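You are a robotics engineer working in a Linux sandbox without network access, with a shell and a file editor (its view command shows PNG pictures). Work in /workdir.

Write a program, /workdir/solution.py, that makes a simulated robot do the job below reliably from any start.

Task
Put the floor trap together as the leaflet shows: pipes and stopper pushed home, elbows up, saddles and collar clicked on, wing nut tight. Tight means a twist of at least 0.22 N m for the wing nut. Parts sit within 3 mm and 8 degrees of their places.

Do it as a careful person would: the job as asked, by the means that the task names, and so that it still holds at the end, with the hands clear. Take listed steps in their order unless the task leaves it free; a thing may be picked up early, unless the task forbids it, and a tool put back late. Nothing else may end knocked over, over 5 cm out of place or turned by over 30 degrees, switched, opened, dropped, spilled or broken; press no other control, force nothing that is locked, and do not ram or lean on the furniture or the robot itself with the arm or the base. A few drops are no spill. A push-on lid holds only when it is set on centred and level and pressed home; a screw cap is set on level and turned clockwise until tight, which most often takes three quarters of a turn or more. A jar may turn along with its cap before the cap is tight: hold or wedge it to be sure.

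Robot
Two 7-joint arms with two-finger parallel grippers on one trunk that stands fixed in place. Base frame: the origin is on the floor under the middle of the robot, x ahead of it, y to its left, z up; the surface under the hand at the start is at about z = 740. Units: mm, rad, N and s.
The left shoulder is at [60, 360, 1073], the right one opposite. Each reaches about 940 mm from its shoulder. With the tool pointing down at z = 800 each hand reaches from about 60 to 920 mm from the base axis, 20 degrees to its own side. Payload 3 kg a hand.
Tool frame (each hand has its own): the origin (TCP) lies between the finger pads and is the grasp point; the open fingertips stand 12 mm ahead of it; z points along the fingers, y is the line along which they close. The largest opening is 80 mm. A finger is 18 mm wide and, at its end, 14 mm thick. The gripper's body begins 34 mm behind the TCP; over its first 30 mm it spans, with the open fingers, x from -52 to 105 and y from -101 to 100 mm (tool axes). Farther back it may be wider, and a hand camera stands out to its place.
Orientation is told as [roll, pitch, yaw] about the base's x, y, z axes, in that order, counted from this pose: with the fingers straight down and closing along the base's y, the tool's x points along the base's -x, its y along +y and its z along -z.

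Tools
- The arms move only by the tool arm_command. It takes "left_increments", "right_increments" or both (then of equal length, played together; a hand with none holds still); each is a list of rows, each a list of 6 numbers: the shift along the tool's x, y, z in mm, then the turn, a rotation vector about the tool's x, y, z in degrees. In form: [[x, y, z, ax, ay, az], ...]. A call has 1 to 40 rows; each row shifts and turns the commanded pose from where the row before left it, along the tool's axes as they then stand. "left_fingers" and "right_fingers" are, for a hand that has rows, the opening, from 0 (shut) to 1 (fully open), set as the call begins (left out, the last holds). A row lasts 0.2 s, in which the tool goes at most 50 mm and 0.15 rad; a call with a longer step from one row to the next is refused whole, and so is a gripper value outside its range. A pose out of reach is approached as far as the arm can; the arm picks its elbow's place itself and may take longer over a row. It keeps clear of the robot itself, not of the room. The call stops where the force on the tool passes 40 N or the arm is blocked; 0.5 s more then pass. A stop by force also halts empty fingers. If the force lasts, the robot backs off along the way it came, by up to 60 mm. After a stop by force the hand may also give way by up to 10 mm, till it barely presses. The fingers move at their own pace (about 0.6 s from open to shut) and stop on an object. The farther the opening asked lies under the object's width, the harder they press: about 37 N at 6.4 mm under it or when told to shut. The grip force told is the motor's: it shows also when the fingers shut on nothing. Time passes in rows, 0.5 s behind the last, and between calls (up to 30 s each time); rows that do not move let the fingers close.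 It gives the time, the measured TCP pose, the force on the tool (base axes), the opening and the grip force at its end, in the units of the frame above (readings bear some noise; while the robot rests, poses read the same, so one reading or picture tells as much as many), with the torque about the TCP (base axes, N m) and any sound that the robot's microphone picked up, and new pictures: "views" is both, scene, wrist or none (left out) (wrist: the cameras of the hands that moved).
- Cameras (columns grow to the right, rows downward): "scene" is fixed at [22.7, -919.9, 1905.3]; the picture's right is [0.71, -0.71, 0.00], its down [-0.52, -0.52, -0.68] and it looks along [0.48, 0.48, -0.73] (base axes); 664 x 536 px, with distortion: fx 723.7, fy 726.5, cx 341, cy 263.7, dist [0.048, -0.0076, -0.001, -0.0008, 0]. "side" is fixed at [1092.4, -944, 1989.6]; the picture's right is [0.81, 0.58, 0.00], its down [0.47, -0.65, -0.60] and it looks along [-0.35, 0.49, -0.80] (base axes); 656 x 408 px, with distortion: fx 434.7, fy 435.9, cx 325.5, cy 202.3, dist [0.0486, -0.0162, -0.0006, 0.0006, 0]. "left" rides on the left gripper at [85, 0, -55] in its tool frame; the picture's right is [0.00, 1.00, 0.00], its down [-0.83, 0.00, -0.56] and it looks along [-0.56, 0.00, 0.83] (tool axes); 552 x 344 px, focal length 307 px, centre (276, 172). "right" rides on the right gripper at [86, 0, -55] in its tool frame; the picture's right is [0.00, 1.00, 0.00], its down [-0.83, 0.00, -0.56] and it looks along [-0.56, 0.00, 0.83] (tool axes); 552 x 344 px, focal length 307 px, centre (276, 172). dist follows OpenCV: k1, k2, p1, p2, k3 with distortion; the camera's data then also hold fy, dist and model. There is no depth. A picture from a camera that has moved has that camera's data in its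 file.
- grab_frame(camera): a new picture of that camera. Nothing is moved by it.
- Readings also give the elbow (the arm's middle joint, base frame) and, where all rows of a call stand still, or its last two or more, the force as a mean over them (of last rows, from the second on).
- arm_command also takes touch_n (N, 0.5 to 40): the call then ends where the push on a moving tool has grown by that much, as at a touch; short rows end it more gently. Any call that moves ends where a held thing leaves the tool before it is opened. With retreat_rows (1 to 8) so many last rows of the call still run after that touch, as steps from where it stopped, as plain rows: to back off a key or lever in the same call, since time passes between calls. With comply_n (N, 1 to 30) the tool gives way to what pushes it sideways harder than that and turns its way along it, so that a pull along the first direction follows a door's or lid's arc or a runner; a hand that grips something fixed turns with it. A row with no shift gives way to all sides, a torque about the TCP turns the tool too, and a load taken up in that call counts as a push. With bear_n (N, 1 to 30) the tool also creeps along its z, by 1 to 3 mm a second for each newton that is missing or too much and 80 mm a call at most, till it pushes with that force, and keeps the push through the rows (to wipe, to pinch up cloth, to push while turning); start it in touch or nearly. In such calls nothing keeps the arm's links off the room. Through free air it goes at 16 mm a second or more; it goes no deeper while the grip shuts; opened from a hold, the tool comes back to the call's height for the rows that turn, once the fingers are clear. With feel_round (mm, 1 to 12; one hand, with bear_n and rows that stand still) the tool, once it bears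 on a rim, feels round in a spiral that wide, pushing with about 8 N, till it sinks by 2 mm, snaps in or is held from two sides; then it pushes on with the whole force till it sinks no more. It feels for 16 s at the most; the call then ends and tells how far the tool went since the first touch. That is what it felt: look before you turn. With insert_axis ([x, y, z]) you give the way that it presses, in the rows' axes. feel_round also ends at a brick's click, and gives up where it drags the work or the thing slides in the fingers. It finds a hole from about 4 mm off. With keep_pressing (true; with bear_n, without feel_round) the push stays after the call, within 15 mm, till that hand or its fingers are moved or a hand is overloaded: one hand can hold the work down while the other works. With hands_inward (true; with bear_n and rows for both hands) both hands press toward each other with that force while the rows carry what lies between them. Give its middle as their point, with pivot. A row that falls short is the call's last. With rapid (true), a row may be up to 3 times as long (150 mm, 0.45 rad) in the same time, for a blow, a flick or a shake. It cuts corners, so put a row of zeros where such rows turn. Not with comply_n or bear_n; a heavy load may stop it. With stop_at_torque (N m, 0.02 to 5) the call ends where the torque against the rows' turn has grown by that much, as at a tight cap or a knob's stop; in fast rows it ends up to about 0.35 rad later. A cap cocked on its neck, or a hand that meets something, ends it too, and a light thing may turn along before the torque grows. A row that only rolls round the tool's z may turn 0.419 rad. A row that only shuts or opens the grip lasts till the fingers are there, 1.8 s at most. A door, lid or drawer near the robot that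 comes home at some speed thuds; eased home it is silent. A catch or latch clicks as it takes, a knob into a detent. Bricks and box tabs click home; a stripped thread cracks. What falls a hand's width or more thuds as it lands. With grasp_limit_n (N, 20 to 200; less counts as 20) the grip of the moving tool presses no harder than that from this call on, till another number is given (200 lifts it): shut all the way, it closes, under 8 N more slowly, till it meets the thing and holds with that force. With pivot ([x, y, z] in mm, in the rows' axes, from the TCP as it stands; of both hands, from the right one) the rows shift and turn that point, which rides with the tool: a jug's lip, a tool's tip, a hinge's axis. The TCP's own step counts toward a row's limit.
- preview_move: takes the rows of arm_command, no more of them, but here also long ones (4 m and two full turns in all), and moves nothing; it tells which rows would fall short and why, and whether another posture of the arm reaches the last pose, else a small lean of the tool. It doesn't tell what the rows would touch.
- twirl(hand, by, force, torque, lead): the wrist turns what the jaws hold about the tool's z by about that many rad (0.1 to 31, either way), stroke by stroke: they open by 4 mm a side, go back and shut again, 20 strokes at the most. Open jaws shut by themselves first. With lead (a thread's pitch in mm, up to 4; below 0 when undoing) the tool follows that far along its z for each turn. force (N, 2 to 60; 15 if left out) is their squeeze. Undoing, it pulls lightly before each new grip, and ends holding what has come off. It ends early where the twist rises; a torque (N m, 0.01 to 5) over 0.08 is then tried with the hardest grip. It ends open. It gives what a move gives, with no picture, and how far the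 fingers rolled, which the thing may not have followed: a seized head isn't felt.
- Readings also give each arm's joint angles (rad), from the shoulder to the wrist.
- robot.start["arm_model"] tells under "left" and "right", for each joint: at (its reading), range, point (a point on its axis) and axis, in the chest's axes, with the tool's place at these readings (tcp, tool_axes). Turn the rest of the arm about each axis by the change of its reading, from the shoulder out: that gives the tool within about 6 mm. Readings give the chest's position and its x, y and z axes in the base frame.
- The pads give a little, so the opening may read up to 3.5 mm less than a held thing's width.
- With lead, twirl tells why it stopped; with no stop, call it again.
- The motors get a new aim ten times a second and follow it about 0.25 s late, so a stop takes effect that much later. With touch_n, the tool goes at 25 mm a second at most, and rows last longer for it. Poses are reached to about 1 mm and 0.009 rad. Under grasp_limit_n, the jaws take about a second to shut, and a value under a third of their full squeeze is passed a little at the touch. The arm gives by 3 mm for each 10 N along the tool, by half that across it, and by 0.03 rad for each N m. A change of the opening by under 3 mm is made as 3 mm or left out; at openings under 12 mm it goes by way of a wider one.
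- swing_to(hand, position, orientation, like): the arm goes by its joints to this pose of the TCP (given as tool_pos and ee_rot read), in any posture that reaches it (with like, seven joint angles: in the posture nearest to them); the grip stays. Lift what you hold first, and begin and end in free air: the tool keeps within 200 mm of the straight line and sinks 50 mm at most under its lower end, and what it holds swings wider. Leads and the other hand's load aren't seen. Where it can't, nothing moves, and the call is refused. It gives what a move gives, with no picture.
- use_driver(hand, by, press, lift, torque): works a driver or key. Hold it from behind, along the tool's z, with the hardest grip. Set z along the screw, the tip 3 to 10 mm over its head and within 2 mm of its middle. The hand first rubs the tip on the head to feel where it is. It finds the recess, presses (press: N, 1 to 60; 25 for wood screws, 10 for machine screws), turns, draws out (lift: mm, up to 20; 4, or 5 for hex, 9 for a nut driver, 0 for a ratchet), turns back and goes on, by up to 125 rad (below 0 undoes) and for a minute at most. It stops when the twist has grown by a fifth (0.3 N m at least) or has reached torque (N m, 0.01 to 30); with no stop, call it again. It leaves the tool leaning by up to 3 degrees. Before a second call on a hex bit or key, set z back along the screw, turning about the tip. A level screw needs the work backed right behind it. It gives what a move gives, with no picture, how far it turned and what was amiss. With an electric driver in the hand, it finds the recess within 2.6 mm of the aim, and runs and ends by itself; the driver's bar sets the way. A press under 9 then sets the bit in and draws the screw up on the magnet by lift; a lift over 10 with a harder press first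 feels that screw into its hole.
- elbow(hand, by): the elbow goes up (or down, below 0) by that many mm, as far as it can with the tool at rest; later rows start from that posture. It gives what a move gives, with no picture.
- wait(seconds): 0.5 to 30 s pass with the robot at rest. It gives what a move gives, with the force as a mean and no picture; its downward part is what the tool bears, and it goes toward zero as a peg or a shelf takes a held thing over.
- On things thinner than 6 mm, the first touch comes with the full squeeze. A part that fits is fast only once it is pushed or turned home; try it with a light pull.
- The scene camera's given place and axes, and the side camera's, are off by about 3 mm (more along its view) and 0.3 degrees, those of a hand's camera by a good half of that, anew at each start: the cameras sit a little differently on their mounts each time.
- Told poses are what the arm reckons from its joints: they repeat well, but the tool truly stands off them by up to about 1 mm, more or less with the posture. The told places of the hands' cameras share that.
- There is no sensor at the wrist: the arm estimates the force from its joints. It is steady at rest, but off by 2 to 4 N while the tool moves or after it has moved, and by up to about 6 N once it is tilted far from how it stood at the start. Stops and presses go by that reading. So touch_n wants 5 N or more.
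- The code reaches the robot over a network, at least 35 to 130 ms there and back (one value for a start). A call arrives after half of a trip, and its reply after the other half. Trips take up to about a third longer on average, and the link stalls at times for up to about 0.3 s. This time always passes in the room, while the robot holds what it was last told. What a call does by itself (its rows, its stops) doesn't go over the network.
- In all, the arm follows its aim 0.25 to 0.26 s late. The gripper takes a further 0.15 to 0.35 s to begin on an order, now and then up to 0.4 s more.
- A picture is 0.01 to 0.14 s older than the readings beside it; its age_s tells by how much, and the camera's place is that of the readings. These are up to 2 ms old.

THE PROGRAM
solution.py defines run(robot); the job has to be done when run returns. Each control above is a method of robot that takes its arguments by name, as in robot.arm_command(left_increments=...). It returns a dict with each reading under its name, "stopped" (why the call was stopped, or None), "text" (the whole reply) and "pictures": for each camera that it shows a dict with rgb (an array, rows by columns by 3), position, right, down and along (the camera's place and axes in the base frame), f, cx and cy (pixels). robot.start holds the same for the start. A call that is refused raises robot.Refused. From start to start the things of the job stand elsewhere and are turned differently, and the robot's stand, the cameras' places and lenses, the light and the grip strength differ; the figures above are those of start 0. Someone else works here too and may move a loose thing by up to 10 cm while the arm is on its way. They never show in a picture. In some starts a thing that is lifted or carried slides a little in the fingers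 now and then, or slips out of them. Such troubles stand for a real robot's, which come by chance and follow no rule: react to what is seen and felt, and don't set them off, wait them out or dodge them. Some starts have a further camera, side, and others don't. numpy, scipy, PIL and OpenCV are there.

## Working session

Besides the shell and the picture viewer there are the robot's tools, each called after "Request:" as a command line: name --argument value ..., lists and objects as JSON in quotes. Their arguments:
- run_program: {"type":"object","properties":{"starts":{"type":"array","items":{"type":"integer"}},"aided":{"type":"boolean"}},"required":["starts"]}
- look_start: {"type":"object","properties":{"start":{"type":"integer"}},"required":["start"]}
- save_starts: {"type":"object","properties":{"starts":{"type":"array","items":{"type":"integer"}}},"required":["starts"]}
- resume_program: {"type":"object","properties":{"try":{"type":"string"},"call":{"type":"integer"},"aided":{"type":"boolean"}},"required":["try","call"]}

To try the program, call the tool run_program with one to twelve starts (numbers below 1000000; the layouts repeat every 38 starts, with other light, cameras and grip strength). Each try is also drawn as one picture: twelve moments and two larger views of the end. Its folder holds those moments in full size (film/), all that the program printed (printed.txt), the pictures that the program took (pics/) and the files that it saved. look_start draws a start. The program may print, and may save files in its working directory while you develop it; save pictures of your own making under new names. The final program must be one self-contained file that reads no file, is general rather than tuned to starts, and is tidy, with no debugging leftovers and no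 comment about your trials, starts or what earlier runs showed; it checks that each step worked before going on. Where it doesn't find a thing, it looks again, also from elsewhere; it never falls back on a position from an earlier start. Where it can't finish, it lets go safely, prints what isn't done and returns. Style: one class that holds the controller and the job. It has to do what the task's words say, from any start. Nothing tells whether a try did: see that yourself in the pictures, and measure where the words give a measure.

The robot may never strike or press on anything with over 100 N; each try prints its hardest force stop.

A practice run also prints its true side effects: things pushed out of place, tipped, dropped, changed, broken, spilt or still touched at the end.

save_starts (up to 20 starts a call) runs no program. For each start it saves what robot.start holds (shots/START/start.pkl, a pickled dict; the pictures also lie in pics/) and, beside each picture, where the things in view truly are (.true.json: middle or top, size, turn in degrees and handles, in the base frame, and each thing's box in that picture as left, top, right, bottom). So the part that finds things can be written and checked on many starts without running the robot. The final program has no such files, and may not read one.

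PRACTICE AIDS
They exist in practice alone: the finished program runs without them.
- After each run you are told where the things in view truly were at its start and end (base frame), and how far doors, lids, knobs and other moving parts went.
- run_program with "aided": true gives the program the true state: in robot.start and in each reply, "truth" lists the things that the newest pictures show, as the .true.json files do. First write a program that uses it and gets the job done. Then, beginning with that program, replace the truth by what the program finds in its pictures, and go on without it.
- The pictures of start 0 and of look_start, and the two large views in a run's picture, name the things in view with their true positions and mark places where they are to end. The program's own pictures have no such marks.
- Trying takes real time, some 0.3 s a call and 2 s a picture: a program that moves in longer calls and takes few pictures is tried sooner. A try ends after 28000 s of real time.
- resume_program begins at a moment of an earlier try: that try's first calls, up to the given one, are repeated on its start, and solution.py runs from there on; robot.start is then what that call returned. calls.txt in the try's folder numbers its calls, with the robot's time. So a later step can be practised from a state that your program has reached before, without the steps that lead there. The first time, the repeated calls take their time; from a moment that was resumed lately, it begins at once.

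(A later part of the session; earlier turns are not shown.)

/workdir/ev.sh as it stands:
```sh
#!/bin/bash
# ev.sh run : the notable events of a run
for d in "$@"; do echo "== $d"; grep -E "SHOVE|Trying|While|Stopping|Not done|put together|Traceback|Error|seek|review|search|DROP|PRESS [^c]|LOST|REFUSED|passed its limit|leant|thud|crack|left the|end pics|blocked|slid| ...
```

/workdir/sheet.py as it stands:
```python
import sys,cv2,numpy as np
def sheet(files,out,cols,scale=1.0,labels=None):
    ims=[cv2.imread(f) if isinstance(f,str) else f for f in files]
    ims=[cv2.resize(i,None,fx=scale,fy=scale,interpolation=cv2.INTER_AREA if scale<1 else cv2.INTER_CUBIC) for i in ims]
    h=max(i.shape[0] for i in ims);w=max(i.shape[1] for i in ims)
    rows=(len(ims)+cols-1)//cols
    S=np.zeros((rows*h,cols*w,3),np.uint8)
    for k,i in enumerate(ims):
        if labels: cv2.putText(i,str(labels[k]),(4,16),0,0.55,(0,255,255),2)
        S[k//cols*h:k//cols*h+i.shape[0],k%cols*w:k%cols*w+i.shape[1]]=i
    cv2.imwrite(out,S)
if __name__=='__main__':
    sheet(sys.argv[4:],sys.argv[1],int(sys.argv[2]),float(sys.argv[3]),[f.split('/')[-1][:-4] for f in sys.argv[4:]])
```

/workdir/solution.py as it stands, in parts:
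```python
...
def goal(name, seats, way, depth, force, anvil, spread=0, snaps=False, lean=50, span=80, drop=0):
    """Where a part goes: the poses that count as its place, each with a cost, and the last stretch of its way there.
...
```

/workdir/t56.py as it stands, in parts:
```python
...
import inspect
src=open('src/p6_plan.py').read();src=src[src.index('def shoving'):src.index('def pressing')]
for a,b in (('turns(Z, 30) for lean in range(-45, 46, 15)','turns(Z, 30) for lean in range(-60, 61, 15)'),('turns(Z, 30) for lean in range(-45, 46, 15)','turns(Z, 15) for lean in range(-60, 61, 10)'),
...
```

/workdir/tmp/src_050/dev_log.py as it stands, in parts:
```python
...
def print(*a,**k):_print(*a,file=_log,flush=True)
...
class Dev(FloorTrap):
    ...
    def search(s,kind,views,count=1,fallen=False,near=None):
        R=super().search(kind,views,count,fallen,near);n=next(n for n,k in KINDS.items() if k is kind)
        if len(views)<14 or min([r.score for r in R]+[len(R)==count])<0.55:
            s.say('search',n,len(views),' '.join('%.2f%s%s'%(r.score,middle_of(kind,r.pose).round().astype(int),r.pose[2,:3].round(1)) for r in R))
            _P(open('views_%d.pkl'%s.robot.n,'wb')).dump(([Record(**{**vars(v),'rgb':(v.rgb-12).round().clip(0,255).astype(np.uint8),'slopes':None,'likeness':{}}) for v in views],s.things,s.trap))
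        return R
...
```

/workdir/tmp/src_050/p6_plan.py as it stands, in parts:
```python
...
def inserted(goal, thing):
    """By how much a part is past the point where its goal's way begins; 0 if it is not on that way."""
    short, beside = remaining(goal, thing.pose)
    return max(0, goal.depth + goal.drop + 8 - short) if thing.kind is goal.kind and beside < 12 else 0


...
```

View /workdir/tmp/s.png

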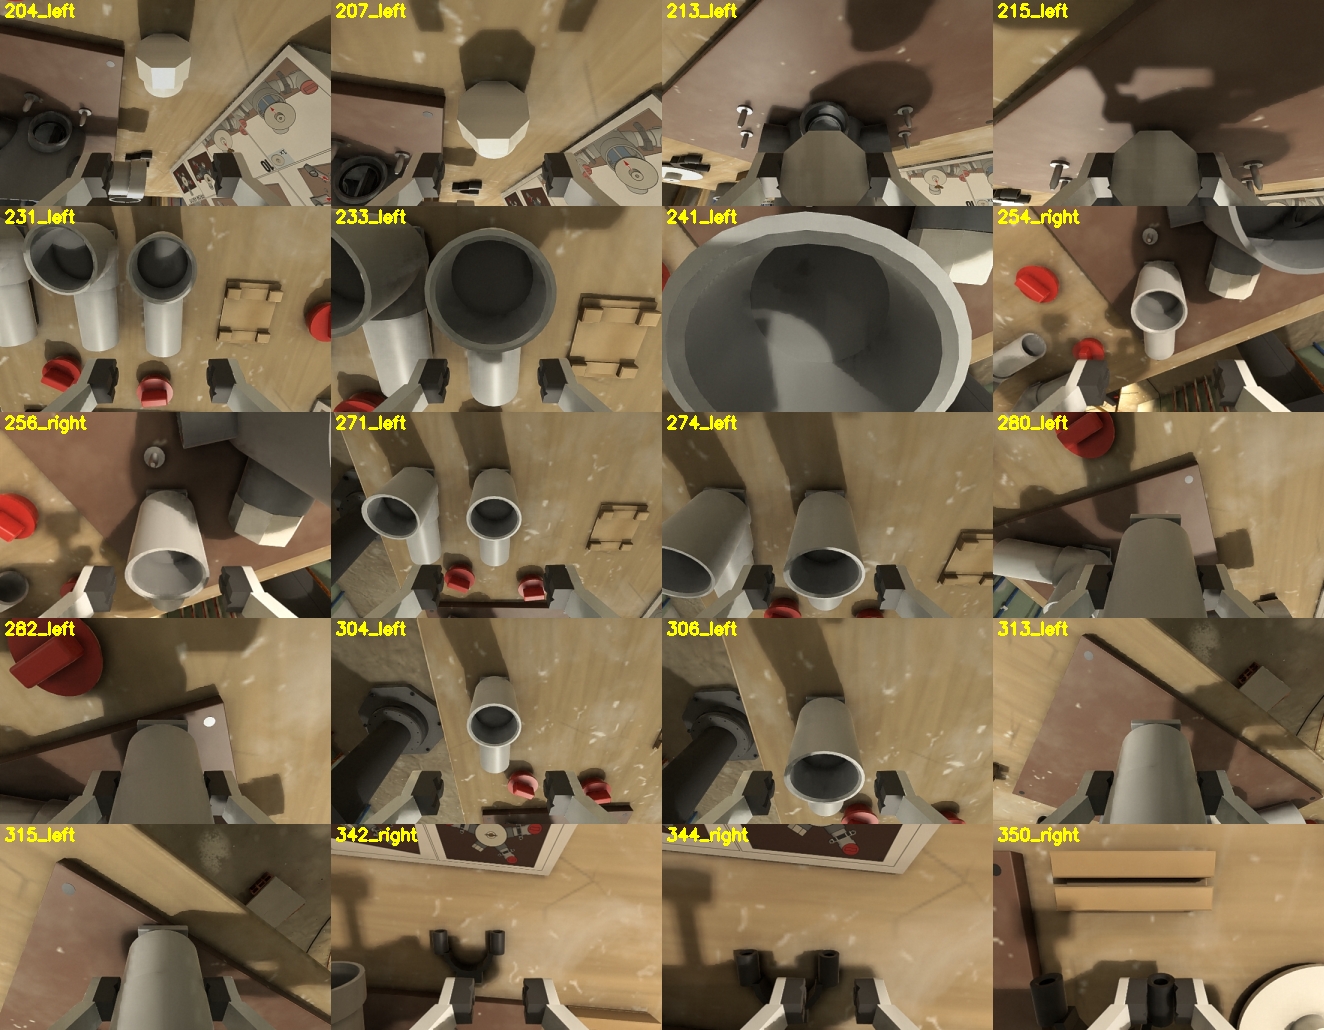

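```bash
cd /workdir && for n in 143 146; do ls runs/050_start$n/pics | grep png | tail -70 | sed 's/.png//; s/_right/r/; s/_left/l/' | tr '\n' ' '; echo; done; P=runs/050_start136/pics; python3 sheet.py tmp/s.png 4 0.6 $P/{380,382,389,391,412,414}_right.png $P/{505,508,511,515}_left.png  $P/{647,649,655}_right.png $P/{667,669,676,678}_left.png
```

```text
041l 045l 050l 054l 058l 062l 071r 075r 078r 083r 087r 091r 100l 103l 108l 111l 116l 119l 129r 132r 139r 150r 152r 159r 170r 172r 180r 182r 188r 197l 199l 207l 209l 227l 229l 237l 239l 259r 262r 269r 271r 294l 297l 304l 306l 329l 331l 338l 340l 369l 397r 399r 404r 409r 413r 417r 423r 425r 431r 442r 444r 450r 452r 474r 476r 483r 497l 499l 505l 507l 
671r 677r 687r 689r 696r 706r 708r 714r 716r 735r 737r 746r 749r 753r 756r 759r 762r 768l 771l 775l 779l 782l 785l 793r 797r 800r 804r 807r 811r 815r 819r 822r 825r 828r 831r 838l 841l 845l 849l 852l 856l 860l 863l 867l 871l 879r 882r 885r 888r 891r 895r 902l 905l 908l 911l 915l 918l 923l 926l 929l 933l 941r 943r 950r 964l 966l 972l 974l 995r 999r 
```

View /workdir/tmp/s.png

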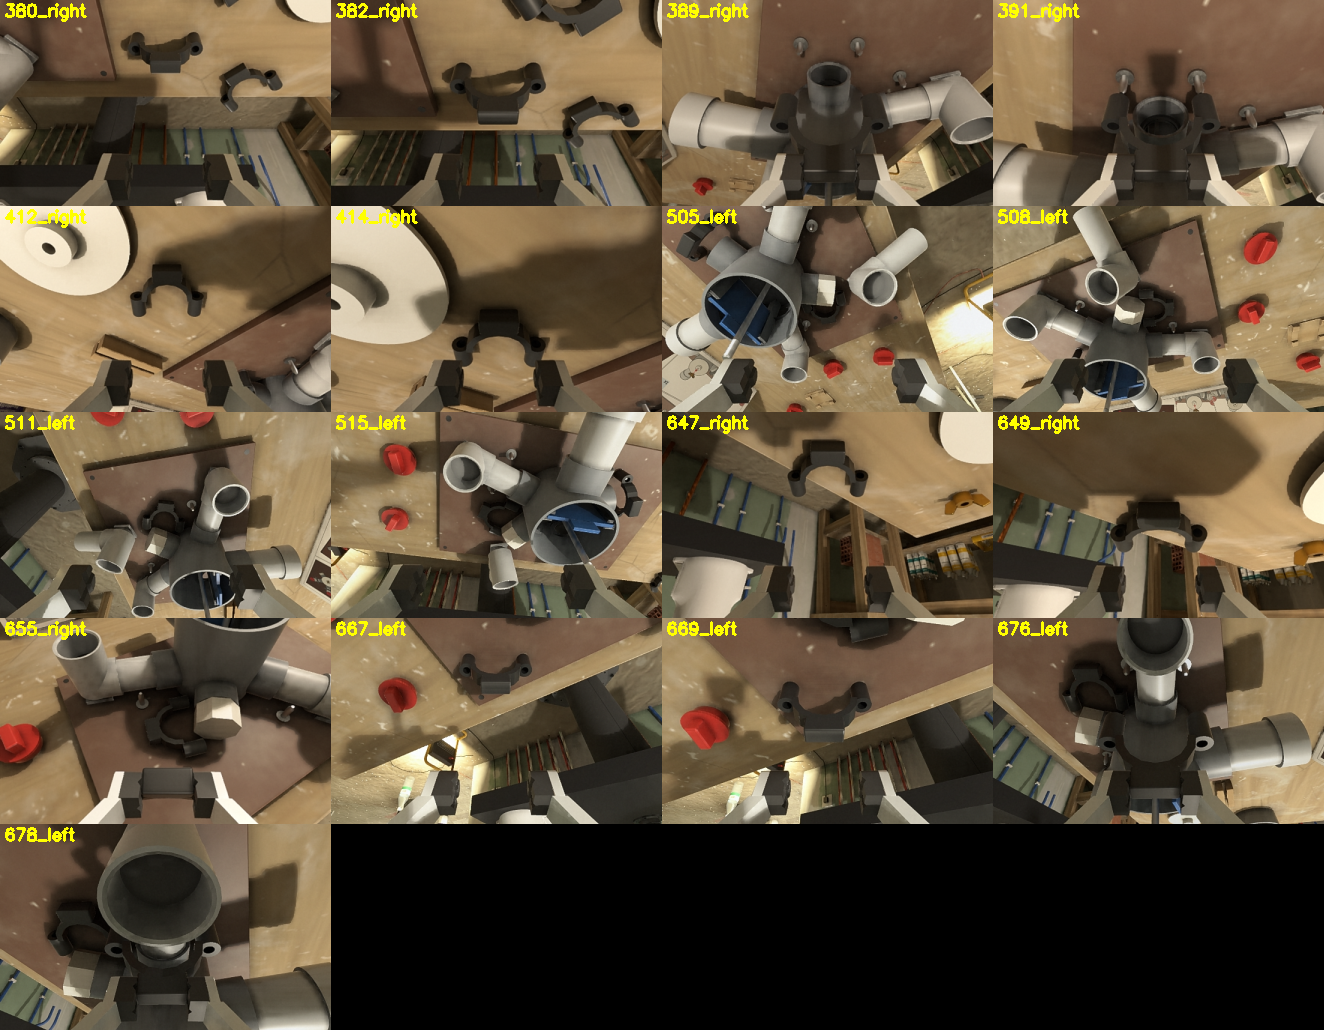

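View /workdir/runs/050_start143/film.png

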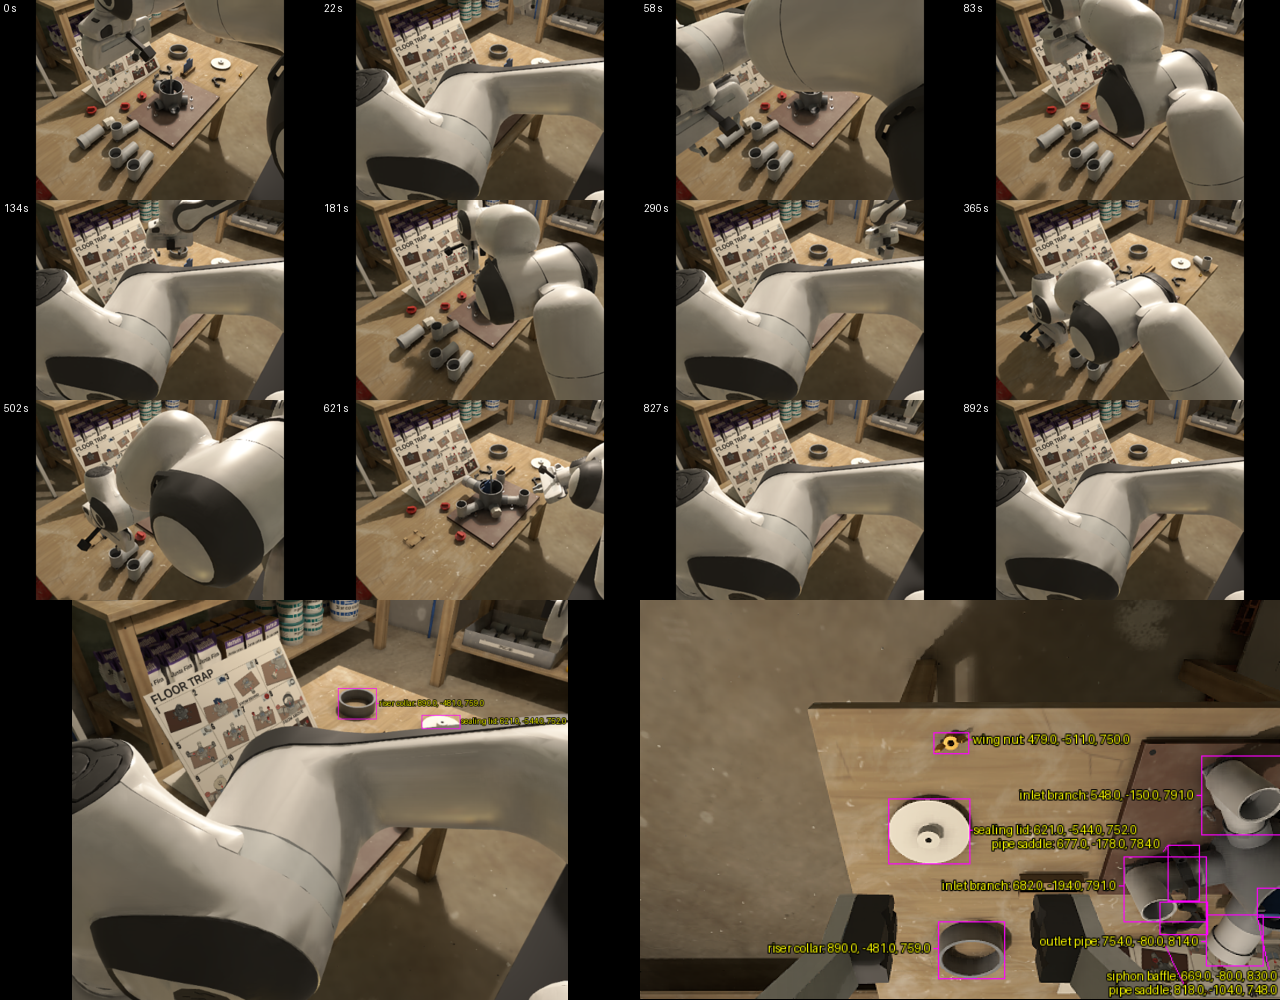

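View /workdir/runs/050_start146/film.png

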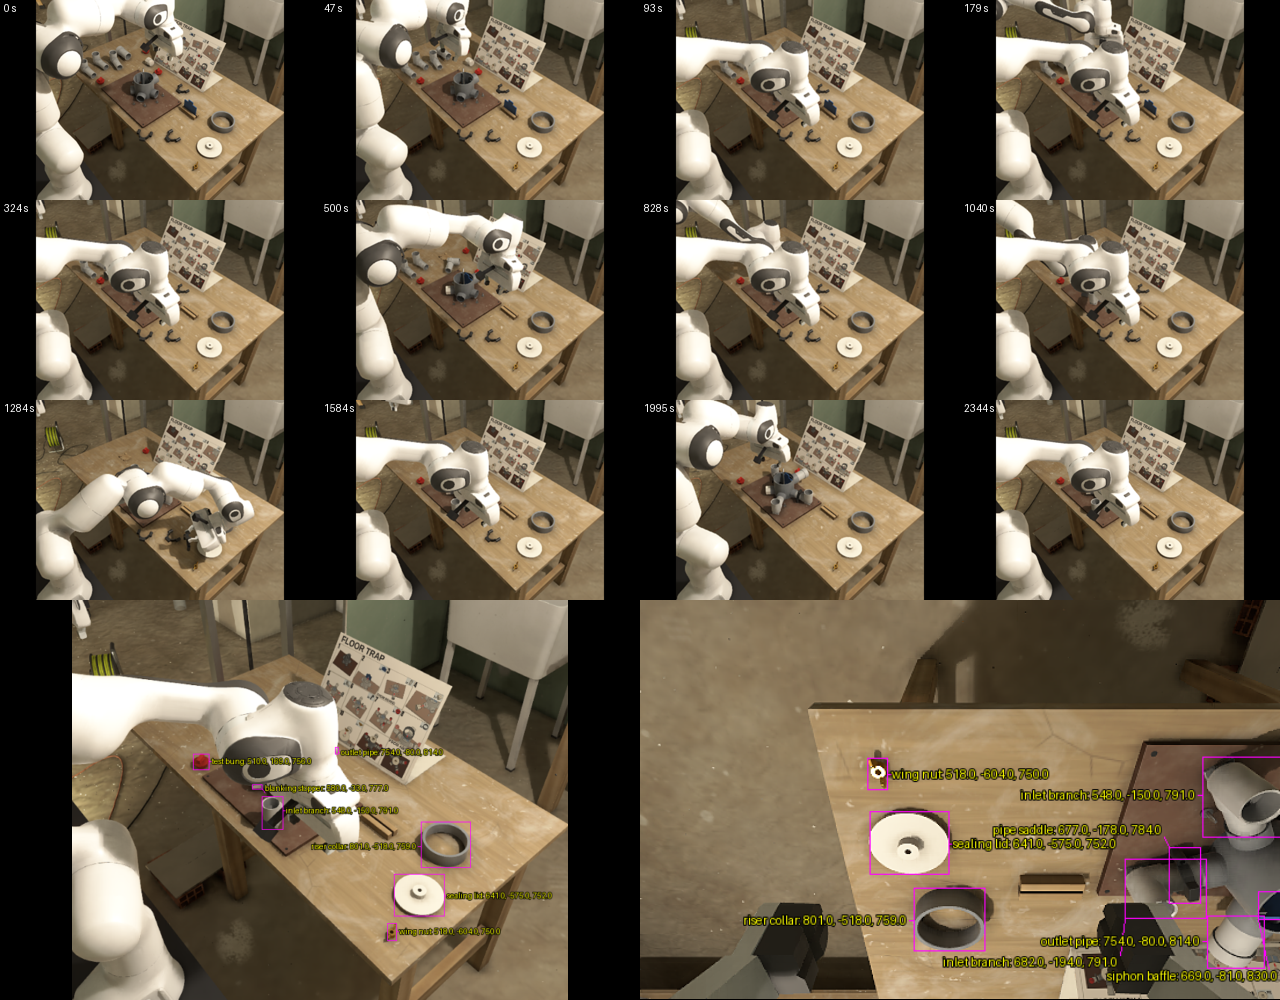

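```bash
cd /workdir && cp solution.py tmp/solution_050.py && python3 - <<'E'
p='src/p6_plan.py'
s=open(p).read()
a="""    return max(0, goal.depth + goal.drop + 8 - short) if thing.kind is goal.kind and beside < 12 else 0
"""
b="""    on_the_way = thing.kind is goal.kind and beside < 12 and short > -6
    return max(0, goal.depth + goal.drop + 8 - short) if on_the_way else 0
"""
assert s.count(a)==1; s=s.replace(a,b)
open(p,'w').write(s)
E
./build.sh; cat t42.py; cat t58.py | head -40; for d in runs/0{3[5-9],4}*_start*; do [ -f $d/log.txt ] && grep -H -B1 -A0 "slipped out" $d/log.txt | grep -v Trying | sed 's/runs.//; s/.log.txt//' | cut -c1-150; done | grep -v '^--' | head -60
```

```text
# t42.py kind n [pose index list]: mock recovery of fallen parts, from real states of runs 027
from t39 import *
import io,contextlib,re,copy
from scipy.spatial import ConvexHull
ST=pickle.load(open('tmp/stable.pkl','rb'));HULL={}
def hull(n):
    if n not in HULL:
        k=KINDS[n];lo,hi=k.points.min(0),k.points.max(0);P=np.random.default_rng(0).uniform(lo,hi,(60000,3));com=P[distance(k.solids,P)<0].mean(0)
        Q=outline(k.solids,1000*Z,2)[0]-com;HULL[n]=Q[ConvexHull(Q).vertices]
    return HULL[n]
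def topple(n,pose):
    k=KINDS[n];Q=hull(n);u=u0=pose[2,:3];rng=np.random.default_rng(0)
    for s in np.geomspace(.03,.002,400):
        T=unit(u+s*rng.standard_normal((12,3)));T[0]=u;u=T[(-T@Q.T).max(1).argmin()]
    if angle(u,u0)<4:return pose
    floor=apply(pose,k.points)[:,2].min();mid=middle_of(k,pose);R=pose@turn(unit(np.cross(u,u0)),angle(u,u0))
    R=shift(*(mid-middle_of(k,R))[:2],floor-apply(R,k.points)[:,2].min())@R;tw=R@k.twins;return tw[off_rest(k,tw).argmin()]
def set_down(self,arm,pose):
    arm.held.pose=topple(arm.held.name,pose);self.line+='[t%.0f]'%off_rest(arm.held.kind,arm.held.pose) if arm.held.pose is not pose else '';arm.held=None
Mock.set_down=set_down
def states(name):
    out=[]
    for d in sorted(glob.glob('runs/044_*')):
        for m in re.finditer(r'#(\d+) t\d+ TAKE %s .*home'%name,open(d+'/log.txt').read()):
            if glob.glob(d+'/state_%s.pkl'%m[1]):out.append(d[5:]+'/state_%s.pkl'%m[1])
    return out
def case(name,u,seed):
    rng=np.random.default_rng(seed);S=states(name);m=mock(S[rng.integers(len(S))]);g=m.goals[0];k=g.kind;m.fixed0=m.fixed
    th=m.last if m.last is not None and m.last.name==name and m.last.loose else m.loose(g.seats[0,:3,3],name)[0];ground=m.map_without(th)
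    for _ in range(500):
        p=th.pose[:3,3]+rng.uniform(0,1)*(g.seats[0,:3,3]-th.pose[:3,3])+rng.normal(0,40,3)
        P=shift(p[0],p[1],TABLE)@turn(Z,rng.uniform(0,360))@lie(k,u);pts=apply(P,k.points);e=inset(KINDS['trap'].solids[0],m.trap,pts)
        if e.min()>0:P=shift(z=BOARD)@P;pts=apply(P,k.points)
        elif e.max()>0:continue
        if headroom(ground,pts,0).min()>-1.6 and inset(BENCH,m.trap,pts).min()>0:break
    tw=P@k.twins;th.pose=tw[off_rest(k,tw).argmin()];m.line+=' @%s'%(inverse(m.trap)@P)[:2,3].round().astype(int);m.th=th;return m
if __name__=='__main__':
    name,n=sys.argv[1],int(sys.argv[2]);V=len(sys.argv)>4
    for i in eval(sys.argv[3]):
        u=ST[name][i][0];ok=0;t0=time.time()
        for seed in range(n):
            m=case(name,u,seed)
            try:
                for _ in range(8):
                    if m.advance(m.goals[0]):ok+=1;break
                else:m.line+=' LOOP'
                if V or 'LOOP' in m.line:print('   ',seed,m.line[4:260])
            except Impasse as e:print('   ',seed,m.line[4:200],'IMPASSE')
        print(name,u.round(2),'%d/%d'%(ok,n),'t%.0f'%(time.time()-t0),flush=True)
from t50 import *
import os
run,st_,vw,name=sys.argv[1:5];m=mock('%s/state_%s.pkl'%(run,st_));th=next(t for t in m.things if t.name==name and t.lost);f='tmp/pose_%s_%s.npy'%(run,vw)
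if not os.path.exists(f):
    V,_,_=load_views('%s/views_%s.pkl'%(run,vw));R=m.search(th.kind,V,1,True,middle_of(th.kind,th.pose));np.save(f,R[0].pose)
th.pose=np.load(f);th.lost=False
if __name__=='__main__':
    print((inverse(m.trap)@th.pose).round(2));ground=m.map_without(th);diag(m,'take',th.kind,th.pose[None],ground);pts=apply(th.pose,th.kind.points);print('low',pts[:,2].min())
    print([(l,int(heading(w)),round(float(headroom(ground,pts+np.multiply.outer(np.linspace(8,l,8),w)[:,None],0).min()))) for l,w in product((40,),turns(Z,15)[:,:3,0])])
    s=shoving(m.chains,th,m.trap,ground);print('shove',s.cost,getattr(s,'stroke',None))
    im=np.clip((m.map_without()[0]-738)*3,0,255).astype(np.uint8);a,b=cells_under(middle_of(th.kind,th.pose));im=np.pad(im,150)[a+50:a+250,b+30:b+270][::-1,::-1];cv2.imwrite('tmp/a.png',cv2.resize(cv2.applyColorMap(im,cv2.COLORMAP_TURBO),None,fx=2,fy=2))
035_start19-   #731 arm_command r [ 645.3 -249.7  923.7] F[1 0 0] T0.01 w0.0 row 11 (right): the held thing left the tool heard: thud
035_start21-   #107 arm_command r [ 782.  -253.3  854.8] F[ 2  0 -1] T-0.03 w0.0 row 2 (right): the held thing left the tool 
035_start21-   #180 arm_command r [ 784.5 -219.1  886.1] F[1 1 0] T0.00 w0.0 row 4 (right): the held thing left the tool 
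035_start21-   #463 arm_command l [605.8 138.5 815.3] F[-2  1 14] T-0.03 w0.0 row 1 (left): the held thing left the tool 
035_start21-   #668 arm_command l [602.3 138.4 847.2] F[-1 -2  1] T0.09 w38.5 row 4 (left): the held thing left the tool 
035_start25-   #128 arm_command r [ 732.9 -255.5  854.3] F[ 2  1 -4] T-0.17 w9.0 row 2 (right): the held thing left the tool 
035_start25-   #557 arm_command r [ 599.7 -232.5  875.1] F[ 0  0 -3] T-0.25 w0.0 row 12 (right): the held thing left the tool 
035_start25-   #747 arm_command l [712.  409.1 832.2] F[1 1 1] T0.27 w0.0 row 8 (left): the held thing left the tool 
036_start21-   #462 arm_command l [601.4 137.3 808. ] F[ 1 -1  1] T-0.19 w38.5 row 2 (left): the held thing left the tool 
036_start21-   #651 arm_command l [602.5 138.8 847.3] F[-1 -1  0] T0.06 w62.2  heard: thud, thud
038_start21-   #397 arm_command r [569.5 181.1 802.8] F[ 2  1 -1] T0.16 w0.0 row 3 (right): the held thing left the tool 
038_start21-   #554 arm_command r [ 588.4 -365.9  861.4] F[1 0 0] T0.15 w0.0 row 3 (right): the held thing left the tool 
038_start21-   #945 arm_command r [ 645.5 -502.4  790.7] F[0 0 0] T-0.11 w15.6 row 2 (right): the held thing left the tool 
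038_start21-   #1065 arm_command r [ 618.4 -361.7  819.8] F[ 0 -1  1] T-0.03 w0.0 row 7 (right): the held thing left the tool 
038_start33-   #158 arm_command r [ 647.2 -183.3  915.5] F[ 0  0 -1] T0.15 w37.4 row 8 (right): the held thing left the tool heard: thud
038_start33-   #246 arm_command r [ 714.4 -204.1  861.5] F[ 0  1 -2] T0.19 w38.9 row 21 (right): the held thing left the tool 
038_start33-   #380 arm_command l [578.7  77.4 826.6] F[0 1 2] T-0.09 w35.3 row 4 (left): the held thing left the tool 
039_start101-   #108 arm_command r [ 731.3 -255.3  854.1] F[ 0  0 -1] T-0.18 w9.0 row 2 (right): the held thing left the tool 
039_start101-   #179 arm_command r [689.8 -19.8 996.9] F[ 0 -1  0] T-0.16 w9.0 row 16 (right): the held thing left the tool 
039_start101-   #277 arm_command l [767.3 392.1 808.8] F[ 0  2 -1] T-0.12 w0.0 row 1 (left): the held thing left the tool 
039_start101-   #672 arm_command r [563.3 -41.  911.7] F[ 0 -1 -1] T0.04 w0.0 row 19 (right): the held thing left the tool 
039_start103-   #172 arm_command l [687.1 517.9 846. ] F[ 0 -2  0] T-0.12 w0.0 row 3 (left): the held thing left the tool 
039_start103-   #243 arm_command l [746.1 480.7 831.8] F[ 2 -1  1] T-0.20 w0.0 row 4 (left): the held thing left the tool 
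039_start109-   #158 arm_command r [786.  -79.9 854. ] F[ 1 -2  0] T0.03 w5.0 row 6 (right): the held thing left the tool 
039_start109-   #593 arm_command r [ 563.9 -225.9  914.7] F[ 0 -4 -2] T-0.09 w0.0 row 21 (right): the held thing left the tool 
039_start110-   #109 arm_command r [ 814.7 -215.6  827. ] F[2 2 0] T0.14 w0.0 row 7 (right): the held thing left the tool 
039_start110-   #305 arm_command r [549.2  95.6 922.9] F[ 0 -1  0] T0.12 w9.9 row 4 (right): the held thing left the tool 
044_start119-   #208 arm_command r [ 610.3 -121.6  871.4] F[ 0 -1 -1] T-0.18 w37.2 row 4 (right): the held thing left the tool 
044_start120-   #485 arm_command r [ 598.7 -267.   868.8] F[1 1 0] T0.14 w39.9  heard: thud, thud
044_start123-   #170 arm_command l [861.7 327.  891.1] F[0 2 0] T-0.14 w7.0 row 9 (left): the held thing left the tool heard: thud
044_start123-   #466 arm_command r [ 528.5 -340.6  854. ] F[0 1 1] T0.35 w0.0 row 1 (right): the held thing left the tool 
046_start124-   #493 arm_command l [673.9 266.5 889.9] F[1 0 1] T-0.19 w0.0 row 7 (left): the held thing left the tool 
046_start124-   #657 arm_command r [ 727.2 -128.7  843.2] F[3 0 0] T0.00 w0.0 row 1 (right): the held thing left the tool 
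046_start126-   #300 arm_command l [745.4 442.7 849.4] F[0 0 0] T0.20 w26.9 row 5 (left): the held thing left the tool 
046_start126-   #605 arm_command l [617.8  19.  945.5] F[ 0 -1 -1] T0.05 w0.0 row 35 (left): the held thing left the tool heard: thud
046_start133-   #192 arm_command r [548.5 224.5 864.4] F[-2 -2  0] T-0.20 w0.0 row 6 (right): the held thing left the tool 
046_start134-   #282 arm_command l [760.6 397.8 849.2] F[0 0 0] T0.17 w5.4 row 9 (left): the held thing left the tool 
046_start134-   #510 arm_command r [ 723.4 -209.1  877.1] F[ 0  0 -1] T0.02 w0.0 row 12 (right): the held thing left the tool 
046_start134-   #671 arm_command l [654.7 481.2 841.8] F[ 1 -3  0] T-0.05 w0.0 row 10 (left): the held thing left the tool 
046_start134-   #947 arm_command r [ 902.1 -223.6  909.3] F[1 1 1] T0.05 w0.0 row 4 (right): the held thing left the tool 
046_start134-   #1067 arm_command r [ 694.7 -318.8  830.5] F[-1  0  0] T0.18 w0.0 row 8 (right): the held thing left the tool 
046_start134-   #1172 arm_command r [ 579.  -374.6  815.3] F[0 1 1] T-0.02 w0.0 row 3 (right): the held thing left the tool 
```

Request:
run_program --starts '[143,146]'

```text
start 143: the program ran to its end; ended at 1723 s after 1003 calls; force stops 0; side effects: none; picture: runs/051_start143/film.png
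truly, at the start (base frame, mm): test bung middle [800.0, 75.0, 756.0], turned 37.0 degrees; test bung middle [787.0, -29.0, 756.0], turned 139.0 degrees; test bung middle [904.0, 192.0, 756.0], turned 47.0 degrees; siphon baffle middle [732.0, -355.0, 787.0], turned -90.0 degrees; sealing lid middle [621.0, -544.0, 752.0], turned 139.0 degrees; inlet branch middle [522.0, 261.0, 777.0], turned -173.0 degrees; pipe saddle middle [817.0, -191.0, 748.0], turned 83.0 degrees; inlet branch middle [602.0, 268.0, 777.0], turned 178.0 degrees; pipe saddle middle [553.0, -385.0, 748.0], turned -2.0 degrees; inlet branch middle [688.0, 181.0, 777.0], turned 170.0 degrees; pipe saddle middle [826.0, -285.0, 748.0], turned 174.0 degrees; blanking stopper middle [774.0, 195.0, 763.0], turned 172.0 degrees; outlet pipe middle [768.0, 295.0, 772.0], turned -180.0 degrees; riser collar middle [890.0, -481.0, 759.0], turned 38.0 degrees; wing nut middle [479.0, -511.0, 750.0], turned 112.0 degrees
truly, at the end (base frame, mm): test bung middle [693.0, -228.0, 831.0], turned -89.0 degrees; test bung middle [693.0, 68.0, 832.0], turned -91.0 degrees; test bung middle [519.0, -171.0, 831.0], turned -89.0 degrees; siphon baffle middle [669.0, -80.0, 830.0], turned 90.0 degrees; sealing lid middle [646.0, -80.0, 892.0], turned 169.0 degrees; inlet branch middle [548.0, -150.0, 791.0], turned -54.0 degrees; pipe saddle middle [677.0, -178.0, 784.0], turned -72.0 degrees; inlet branch middle [682.0, 34.0, 791.0], turned 162.0 degrees; pipe saddle middle [562.0, -141.0, 784.0], turned -144.0 degrees; inlet branch middle [682.0, -194.0, 791.0], turned 18.0 degrees; pipe saddle middle [677.0, 18.0, 784.0], turned 72.0 degrees; blanking stopper middle [580.0, -33.0, 777.0], turned -126.0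 degrees; outlet pipe middle [754.0, -80.0, 814.0], turned 90.0 degrees; riser collar middle [645.0, -80.0, 868.0], turned 80.0 degrees; wing nut middle [645.0, -80.0, 915.0], turned 161.0 degrees

start 146: the program ran to its end; ended at 2018 s after 1076 calls; force stops 0; side effects: none; picture: runs/051_start146/film.png
truly, at the start (base frame, mm): test bung middle [510.0, 169.0, 756.0], turned 32.0 degrees; test bung middle [911.0, 241.0, 756.0], turned 32.0 degrees; test bung middle [827.0, 11.0, 756.0], turned 41.0 degrees; siphon baffle middle [731.0, -355.0, 787.0], turned -90.0 degrees; sealing lid middle [641.0, -575.0, 752.0], turned 108.0 degrees; inlet branch middle [500.0, 290.0, 777.0], turned -177.0 degrees; pipe saddle middle [547.0, -414.0, 748.0], turned 174.0 degrees; inlet branch middle [599.0, 312.0, 777.0], turned -175.0 degrees; pipe saddle middle [451.0, -319.0, 748.0], turned -148.0 degrees; inlet branch middle [679.0, 255.0, 777.0], turned 168.0 degrees; pipe saddle middle [824.0, -197.0, 748.0], turned 176.0 degrees; blanking stopper middle [844.0, 116.0, 763.0], turned 178.0 degrees; outlet pipe middle [768.0, 295.0, 772.0], turned -180.0 degrees; riser collar middle [801.0, -518.0, 759.0], turned 176.0 degrees; wing nut middle [518.0, -604.0, 750.0], turned 20.0 degrees
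truly, at the end (base frame, mm): test bung middle [693.0, 69.0, 831.0], turned 93.0 degrees; test bung middle [518.0, -172.0, 831.0], turned 90.0 degrees; test bung middle [694.0, -229.0, 832.0], turned 94.0 degrees; siphon baffle middle [669.0, -80.0, 830.0], turned 90.0 degrees; sealing lid middle [645.0, -80.0, 892.0], turned 165.0 degrees; inlet branch middle [548.0, -150.0, 791.0], turned -54.0 degrees; pipe saddle middle [562.0, -141.0, 784.0], turned -144.0 degrees; inlet branch middle [682.0, 33.0, 791.0], turned 162.0 degrees; pipe saddle middle [677.0, 18.0, 784.0], turned 72.0 degrees; inlet branch middle [682.0, -194.0, 791.0], turned 18.0 degrees; pipe saddle middle [677.0, -178.0, 784.0], turned -72.0 degrees; blanking stopper middle [580.0, -33.0, 777.0], turned -126.0 degrees; outlet pipe middle [754.0, -80.0, 814.0], turned 90.0 degrees; riser collar middle [645.0, -80.0, 868.0], turned 133.0 degrees; wing nut middle [645.0, -80.0, 915.0], turned -18.0 degrees
```

```bash
cd /workdir; ./ev.sh runs/051_start143 runs/051_start146; grep -E "TAKE saddle" runs/051_start14[36]/log.txt | cut -c1-160; cat t39.py; cat t50.py
```

```text
== runs/051_start143
== runs/051_start146
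runs/051_start143/log.txt:#424 t771 TAKE saddle r [ 817. -191.  748.] cost 19.4 w17 lean 1>1 sw [ 0. -6.  0.] [ 495. -586.  748.]
runs/051_start143/log.txt:#445 t815 TAKE saddle r [ 520. -600.  748.] cost 13.7 w28 lean 26>65 sw [0. 0. 0.] [ 520. -600.  740.]
runs/051_start143/log.txt:#464 t856 TAKE saddle r [ 520. -600.  769.] cost 0.8 w28 lean 10>10 sw [0. 0. 0.] home
runs/051_start143/log.txt:#494 t902 TAKE saddle r [ 827. -286.  748.] cost 12.6 w28 lean 21>70 sw [0. 0. 0.] [580.  60. 752.]
runs/051_start143/log.txt:#513 t938 TAKE saddle l [580.  60. 781.] cost 0.8 w28 lean 10>10 sw [0. 0. 0.] home
runs/051_start143/log.txt:#547 t991 TAKE saddle r [ 554. -385.  748.] cost 11.8 w28 lean 26>65 sw [0. 0. 0.] [ 520. -600.  740.]
runs/051_start143/log.txt:#568 t1039 TAKE saddle r [ 520. -600.  769.] cost 0.8 w28 lean 10>10 sw [0. 0. 0.] home
runs/051_start146/log.txt:#454 t892 TAKE saddle r [ 824. -197.  748.] cost 17.2 w16 lean 1>1 sw [0. 0. 0.] [ 665. -426.  748.]
runs/051_start146/log.txt:#474 t934 TAKE saddle r [ 640. -440.  748.] cost 13.7 w28 lean 26>65 sw [0. 0. 0.] [ 540. -520.  740.]
runs/051_start146/log.txt:#492 t968 TAKE saddle r [ 540. -520.  769.] cost 0.8 w28 lean 10>10 sw [0. 0. 0.] home
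runs/051_start146/log.txt:#521 t1012 TAKE saddle r [ 452. -319.  748.] cost 12.8 w28 lean 16>75 sw [0. 0. 0.] [580.  60. 752.]
runs/051_start146/log.txt:#539 t1049 TAKE saddle l [580.  60. 781.] cost 0.8 w28 lean 10>10 sw [0. 0. 0.] home
runs/051_start146/log.txt:#571 t1100 TAKE saddle r [ 547. -413.  748.] cost 12.2 w28 lean 21>70 sw [0. 0. 0.] [ 520. -520.  740.]
runs/051_start146/log.txt:#591 t1139 TAKE saddle r [ 520. -520.  769.] cost 0.8 w28 lean 10>10 sw [0. 0. 0.] home
from t10 import *
from lab import _U
def mock(f):
    m=M.__new__(Mock);S=load_state(f);vars(m).update(vars(S));G=leaflet_steps()[-len(m.goals):]
    for g in G:g.seats,g.way=m.trap@g.seats,m.trap[:3,:3]@g.way
    m.goals=G;m.popped=False;[setattr(t,"stops",getattr(t,"stops",0)) for t in m.things];m.line=f;m.legs=0;m.take_stock=lambda:None;m.readings={};return m
if __name__=='__main__':
    m=mock('025_start30/state_98.pkl');print(m.things[0].pose[:3,3]-m.trap[:3,3],heading(m.things[0].pose[:3,1]))
    th=min((t for t in m.things if t.name=='saddle'),key=lambda t:norm(t.pose[:2,3]-m.trap[:2,3]-(175,0)));col=m.loose(m.trap[:3,3],'collar')[0];ring=col.kind
    diag(m,'take',th.kind,th.pose[None],m.map_without(th))
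    others=m.loose(middle_of(th.kind,th.pose))[1:4];print([(o.name,o.pose[:2,3].round()) for o in others])
    for wo in [[]]+[[o] for o in others]+[others]:
        t0=time.time();tow=hauling(m.chains,ring,th,m.map_without(col,th,*wo));print([o.name for o in wo],tow.cost,getattr(tow,'haul',None),time.time()-t0)
    ground=m.map_without(col,th,*others);points,middle=apply(th.pose,th.kind.points),middle_of(th.kind,th.pose)
    spots=lattice(*[np.arange(-28,29,2.0)]*2,[0])+(*middle[:2],points[:,2].min()+5);spots=spots[norm((points-spots[:,None])[...,:2]).max(1)<48];print(len(spots),spots.min(0),spots.max(0))
    for length in (150,115,80):
      for haul in length*turns(Z,15)[:,:3,0]:
        track=np.vstack([ring.points[::4]+share*haul for share in np.linspace(0,1,8)]);h=headroom(ground,track+spots[:,None],0).min(1)
        if h.max()>0:
            print(haul.round(),h.max(),(h>0).sum(),taking_costs(m.chains,th.kind,shift(*.9*haul)@th.pose,ground).min())
            c=spots[h>0];diag(m,'   ',ring,shift(*c[np.argmax(c@haul)])@turns(Z,20)[:1],ground)
from t39 import *
from lab import _U
def load_views(f):
    V,things,trap=_U(open('/workdir/runs/'+f,'rb')).load()
    for v in V:
        v.rgb=v.rgb.astype(np.float32)+12;v.slopes=[cv2.Sobel(v.rgb,-1,dx,1-dx,scale=.125) for dx in (1,0)]
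    return V,things,trap
if __name__=='__main__':
    m=mock(sys.argv[1]);V,m.things,m.trap=load_views(sys.argv[2])
    for n in sys.argv[3:]:
        t0=time.time();R=m.search_trap(KINDS[n],V)
        print(n,' '.join('%.2f q%.2f/%d %s %s'%(r.score,r.quality,r.seen,(middle_of(KINDS[n],r.pose)).round(1),r.pose[2,:3].round(2)) for r in R),'t%.0f'%(time.time()-t0),flush=True)grep: runs/runs/051_start143/log.txt: No such file or directory
grep: runs/runs/051_start146/log.txt: No such file or directory
```

```bash
cd /workdir && ./ev.sh 051_start143 051_start146; cat > t60.py <<'E'
import re,glob,numpy as np
for d in sorted(glob.glob('runs/0[345]*_start*')):
    try:L=open(d+'/log.txt').read().split('\n')
    except:continue
    if any('DROP' in l for l in L):continue
    for i,l in enumerate(L):
        m=re.search(r'Trying again: the (\w+) slipped',l)
        if not m:continue
        p=re.search(r'\[ *([-\d.]+) +([-\d.]+) +([-\d.]+) *\]',L[i-1]);t=next((x for x in L[i::-1] if 'TAKE' in x),'')
        s=[x for x in L[i:i+60] if 'seek '+m[1] in x][:1]
        if not p:continue
        p=np.array(p.groups(),float);q=re.search(r'\[ *([-\d.]+) +([-\d.]+) +([-\d.]+) *\]',s[0]) if s else None
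        f=re.search(r'\[ *([-\d.]+) +([-\d.]+) +([-\d.]+) *\]',t);f=np.array(f.groups(),float) if f else 0*p
        print(d[5:].replace('_start','/'),m[1],'from',f[:2].astype(int),'at',p.astype(int),'land',(np.array(q.groups(),float)-p*[1,1,0]).astype(int) if q else 'LOST',s[0].split()[-1] if q else '',re.search(r'row \d+|$',L[i-1])[0])
E
python3 t60.py
```

```text
== 051_start143
#336 t610 PRESS branch l cost 1.1 lean 60
Trying again: the branch is not fast.
#387 t686 search branch 4 0.87[ 548 -152 790][ 0. -0. 1.]
#387 t686 seek branch [ 548. -152. 790.] tilt 3
The floor trap is put together.
#1003 t1723 end pics 121 cpu 134
== 051_start146
#98 t194 search branch 24 0.85[678 255 776][0.1 0. 1. ] 0.80[598 312 776][0.1 0. 1. ] 0.24[764 304 776][0.1 0. 1. ]
#98 t194 search branch 24 0.24[764 304 776][0.1 0. 1. ]
 #251 arm_command r [734. 13. 885.7] w0.0 row 5 (right): the held thing left the tool 
Trying again: the branch slipped out of the fingers.
#296 t610 review lost: ['branch']
#311 t636 search branch 4 0.96[678 103 773][ 0. -1. -0.1]
#311 t636 seek branch [678. 103. 773.] tilt 97
#434 t864 PRESS branch l cost 1.1 lean 60
#730 t1376 PRESS bung l cost 0.0 lean 0
 #813 arm_command r [ 689.7 -454.9 862.5] w20.7 row 6 (right): the held thing left the tool 
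Trying again: the lid slipped out of the fingers.
#855 t1593 review lost: ['lid']
#873 t1623 search lid 4 1.11[ 670 -499 753][-0. 0. 1.]
#873 t1623 seek lid [ 670. -499. 753.] tilt 0
 #913 arm_command r [ 663.7 -353.6 914. ] w0.0 row 20 (right): the held thing left the tool heard: thud
Trying again: the nut slipped out of the fingers.
#958 t1785 review lost: ['nut']
#976 t1816 search nut 4 0.88[ 657 -378 750][-0. 0. 1.]
#976 t1816 seek nut [ 657. -378. 750.] tilt 1
The floor trap is put together.
#1076 t2018 end pics 170 cpu 172
035/19 nut from [ 475 -477] at [ 645 -249  923] land [-11 -36 750] 1 row 11
035/21 baffle from [ 781 -254] at [ 782 -253  854] land [  1  10 787] 2 row 2
035/21 baffle from [ 783 -243] at [ 784 -219  886] land [ -1  70 793] 89 row 4
035/21 outlet from [600 140] at [605 138 815] land [ -6   5 779] 0 row 1
035/21 outlet from [600 140] at [602 138 847] land [-36 -12 780] 0 row 4
035/25 baffle from [ 731 -255] at [ 732 -255  854] land [ -2  -4 786] 2 row 2
035/25 saddle from [ 520 -500] at [ 599 -232  875] land [   1 -128  775] 9 row 12
035/25 bung from [691 538] at [712 409 832] land [ -8  40 756] 1 row 8
036/21 outlet from [600 140] at [601 137 808] land [-14  -1 779] 0 row 2
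036/21 outlet from [600 140] at [602 138 847] land LOST  
038/21 saddle from [ 672 -276] at [569 181 802] land [ 19 -30 759] 1 row 3
038/21 saddle from [ 580 -380] at [ 588 -365  861] land [ -5 -13 768] 1 row 3
038/21 lid from [ 645 -503] at [ 645 -502  790] land [  0   0 753] 0 row 2
038/21 nut from [ 580 -400] at [ 618 -361  819] land [-10 -10 749] 1 row 7
038/33 outlet from [ 538 -229] at [ 647 -183  915] land [-146 -169  767] 0 row 8
038/33 outlet from [ 501 -353] at [ 714 -204  861] land [-116  -94  773] 8 row 21
038/33 stopper from [600  80] at [578  77 826] land [ 42  -7 774] 89 row 4
039/101 baffle from [ 731 -255] at [ 731 -255  854] land [ -4  -2 786] 2 row 2
039/101 baffle from [ 727 -258] at [689 -19 996] land [  6 -27 794] 24 row 16
039/101 outlet from [768 395] at [767 392 808] land [  0  21 771] 0 row 1
039/101 saddle from [ 520 -500] at [563 -41 911] land LOST  row 19
039/103 outlet from [666 540] at [687 517 846] land [  9  30 767] 0 row 3
039/103 outlet from [697 548] at [746 480 831] land [-55  45 767] 0 row 4
039/109 outlet from [540  40] at [786 -79 854] land [ 21 -66 767] 0 row 6
039/109 saddle from [ 540 -340] at [ 563 -225  914] land [  6 -17 781] 1 row 21
039/110 saddle from [811 -54] at [ 814 -215  827] land [ 27  89 748] 1 row 7
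039/110 branch from [560 100] at [549  95 922] land [  9  37 773] 95 row 4
044/119 branch from [ 620 -120] at [ 610 -121  871] land [  8  46 776] 87 row 4
044/120 saddle from [ 600 -272] at [ 598 -267  868] land LOST  
044/123 outlet from [842 518] at [861 327 891] land [-52   3 767] 0 row 9
044/123 saddle from [817 -98] at [ 528 -340  854] land [-18 -11 769] 0 row 1
046/124 branch from [639 388] at [673 266 889] land [ 71  26 763] 89 row 7
046/124 saddle from [640 120] at [ 727 -128  843] land [  0   0 785] 1 row 1
046/126 branch from [730 451] at [745 442 849] land [-45  37 763] 89 row 5
046/126 saddle from [720 540] at [617  19 945] land [-17 162 760] 1 row 35
046/133 branch from [497 245] at [548 224 864] land [-71 -17 767] 89 row 6
046/134 branch from [746 473] at [760 397 849] land [-45  22 763] 89 row 9
046/134 saddle from [ 600 -440] at [ 723 -209  877] land [-30  -1 747] 0 row 12
046/134 saddle from [740 420] at [654 481 841] land [ 56  12 747] 1 row 10
046/134 collar from [ 948 -306] at [ 902 -223  909] land [ 14  -3 759] 1 row 4
046/134 lid from [ 665 -358] at [ 694 -318  830] land [ -6  -7 753] 0 row 8
046/134 nut from [ 563 -387] at [ 579 -374  815] land [-16 -14 750] 1 row 3
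051/146 branch from [680  80] at [734  13 885] land [-56  90 773] 97 row 5
051/146 lid from [ 641 -574] at [ 689 -454  862] land [-19 -44 753] 0 row 6
051/146 nut from [ 518 -604] at [ 663 -353  914] land [ -6 -24 750] 1 row 20
```

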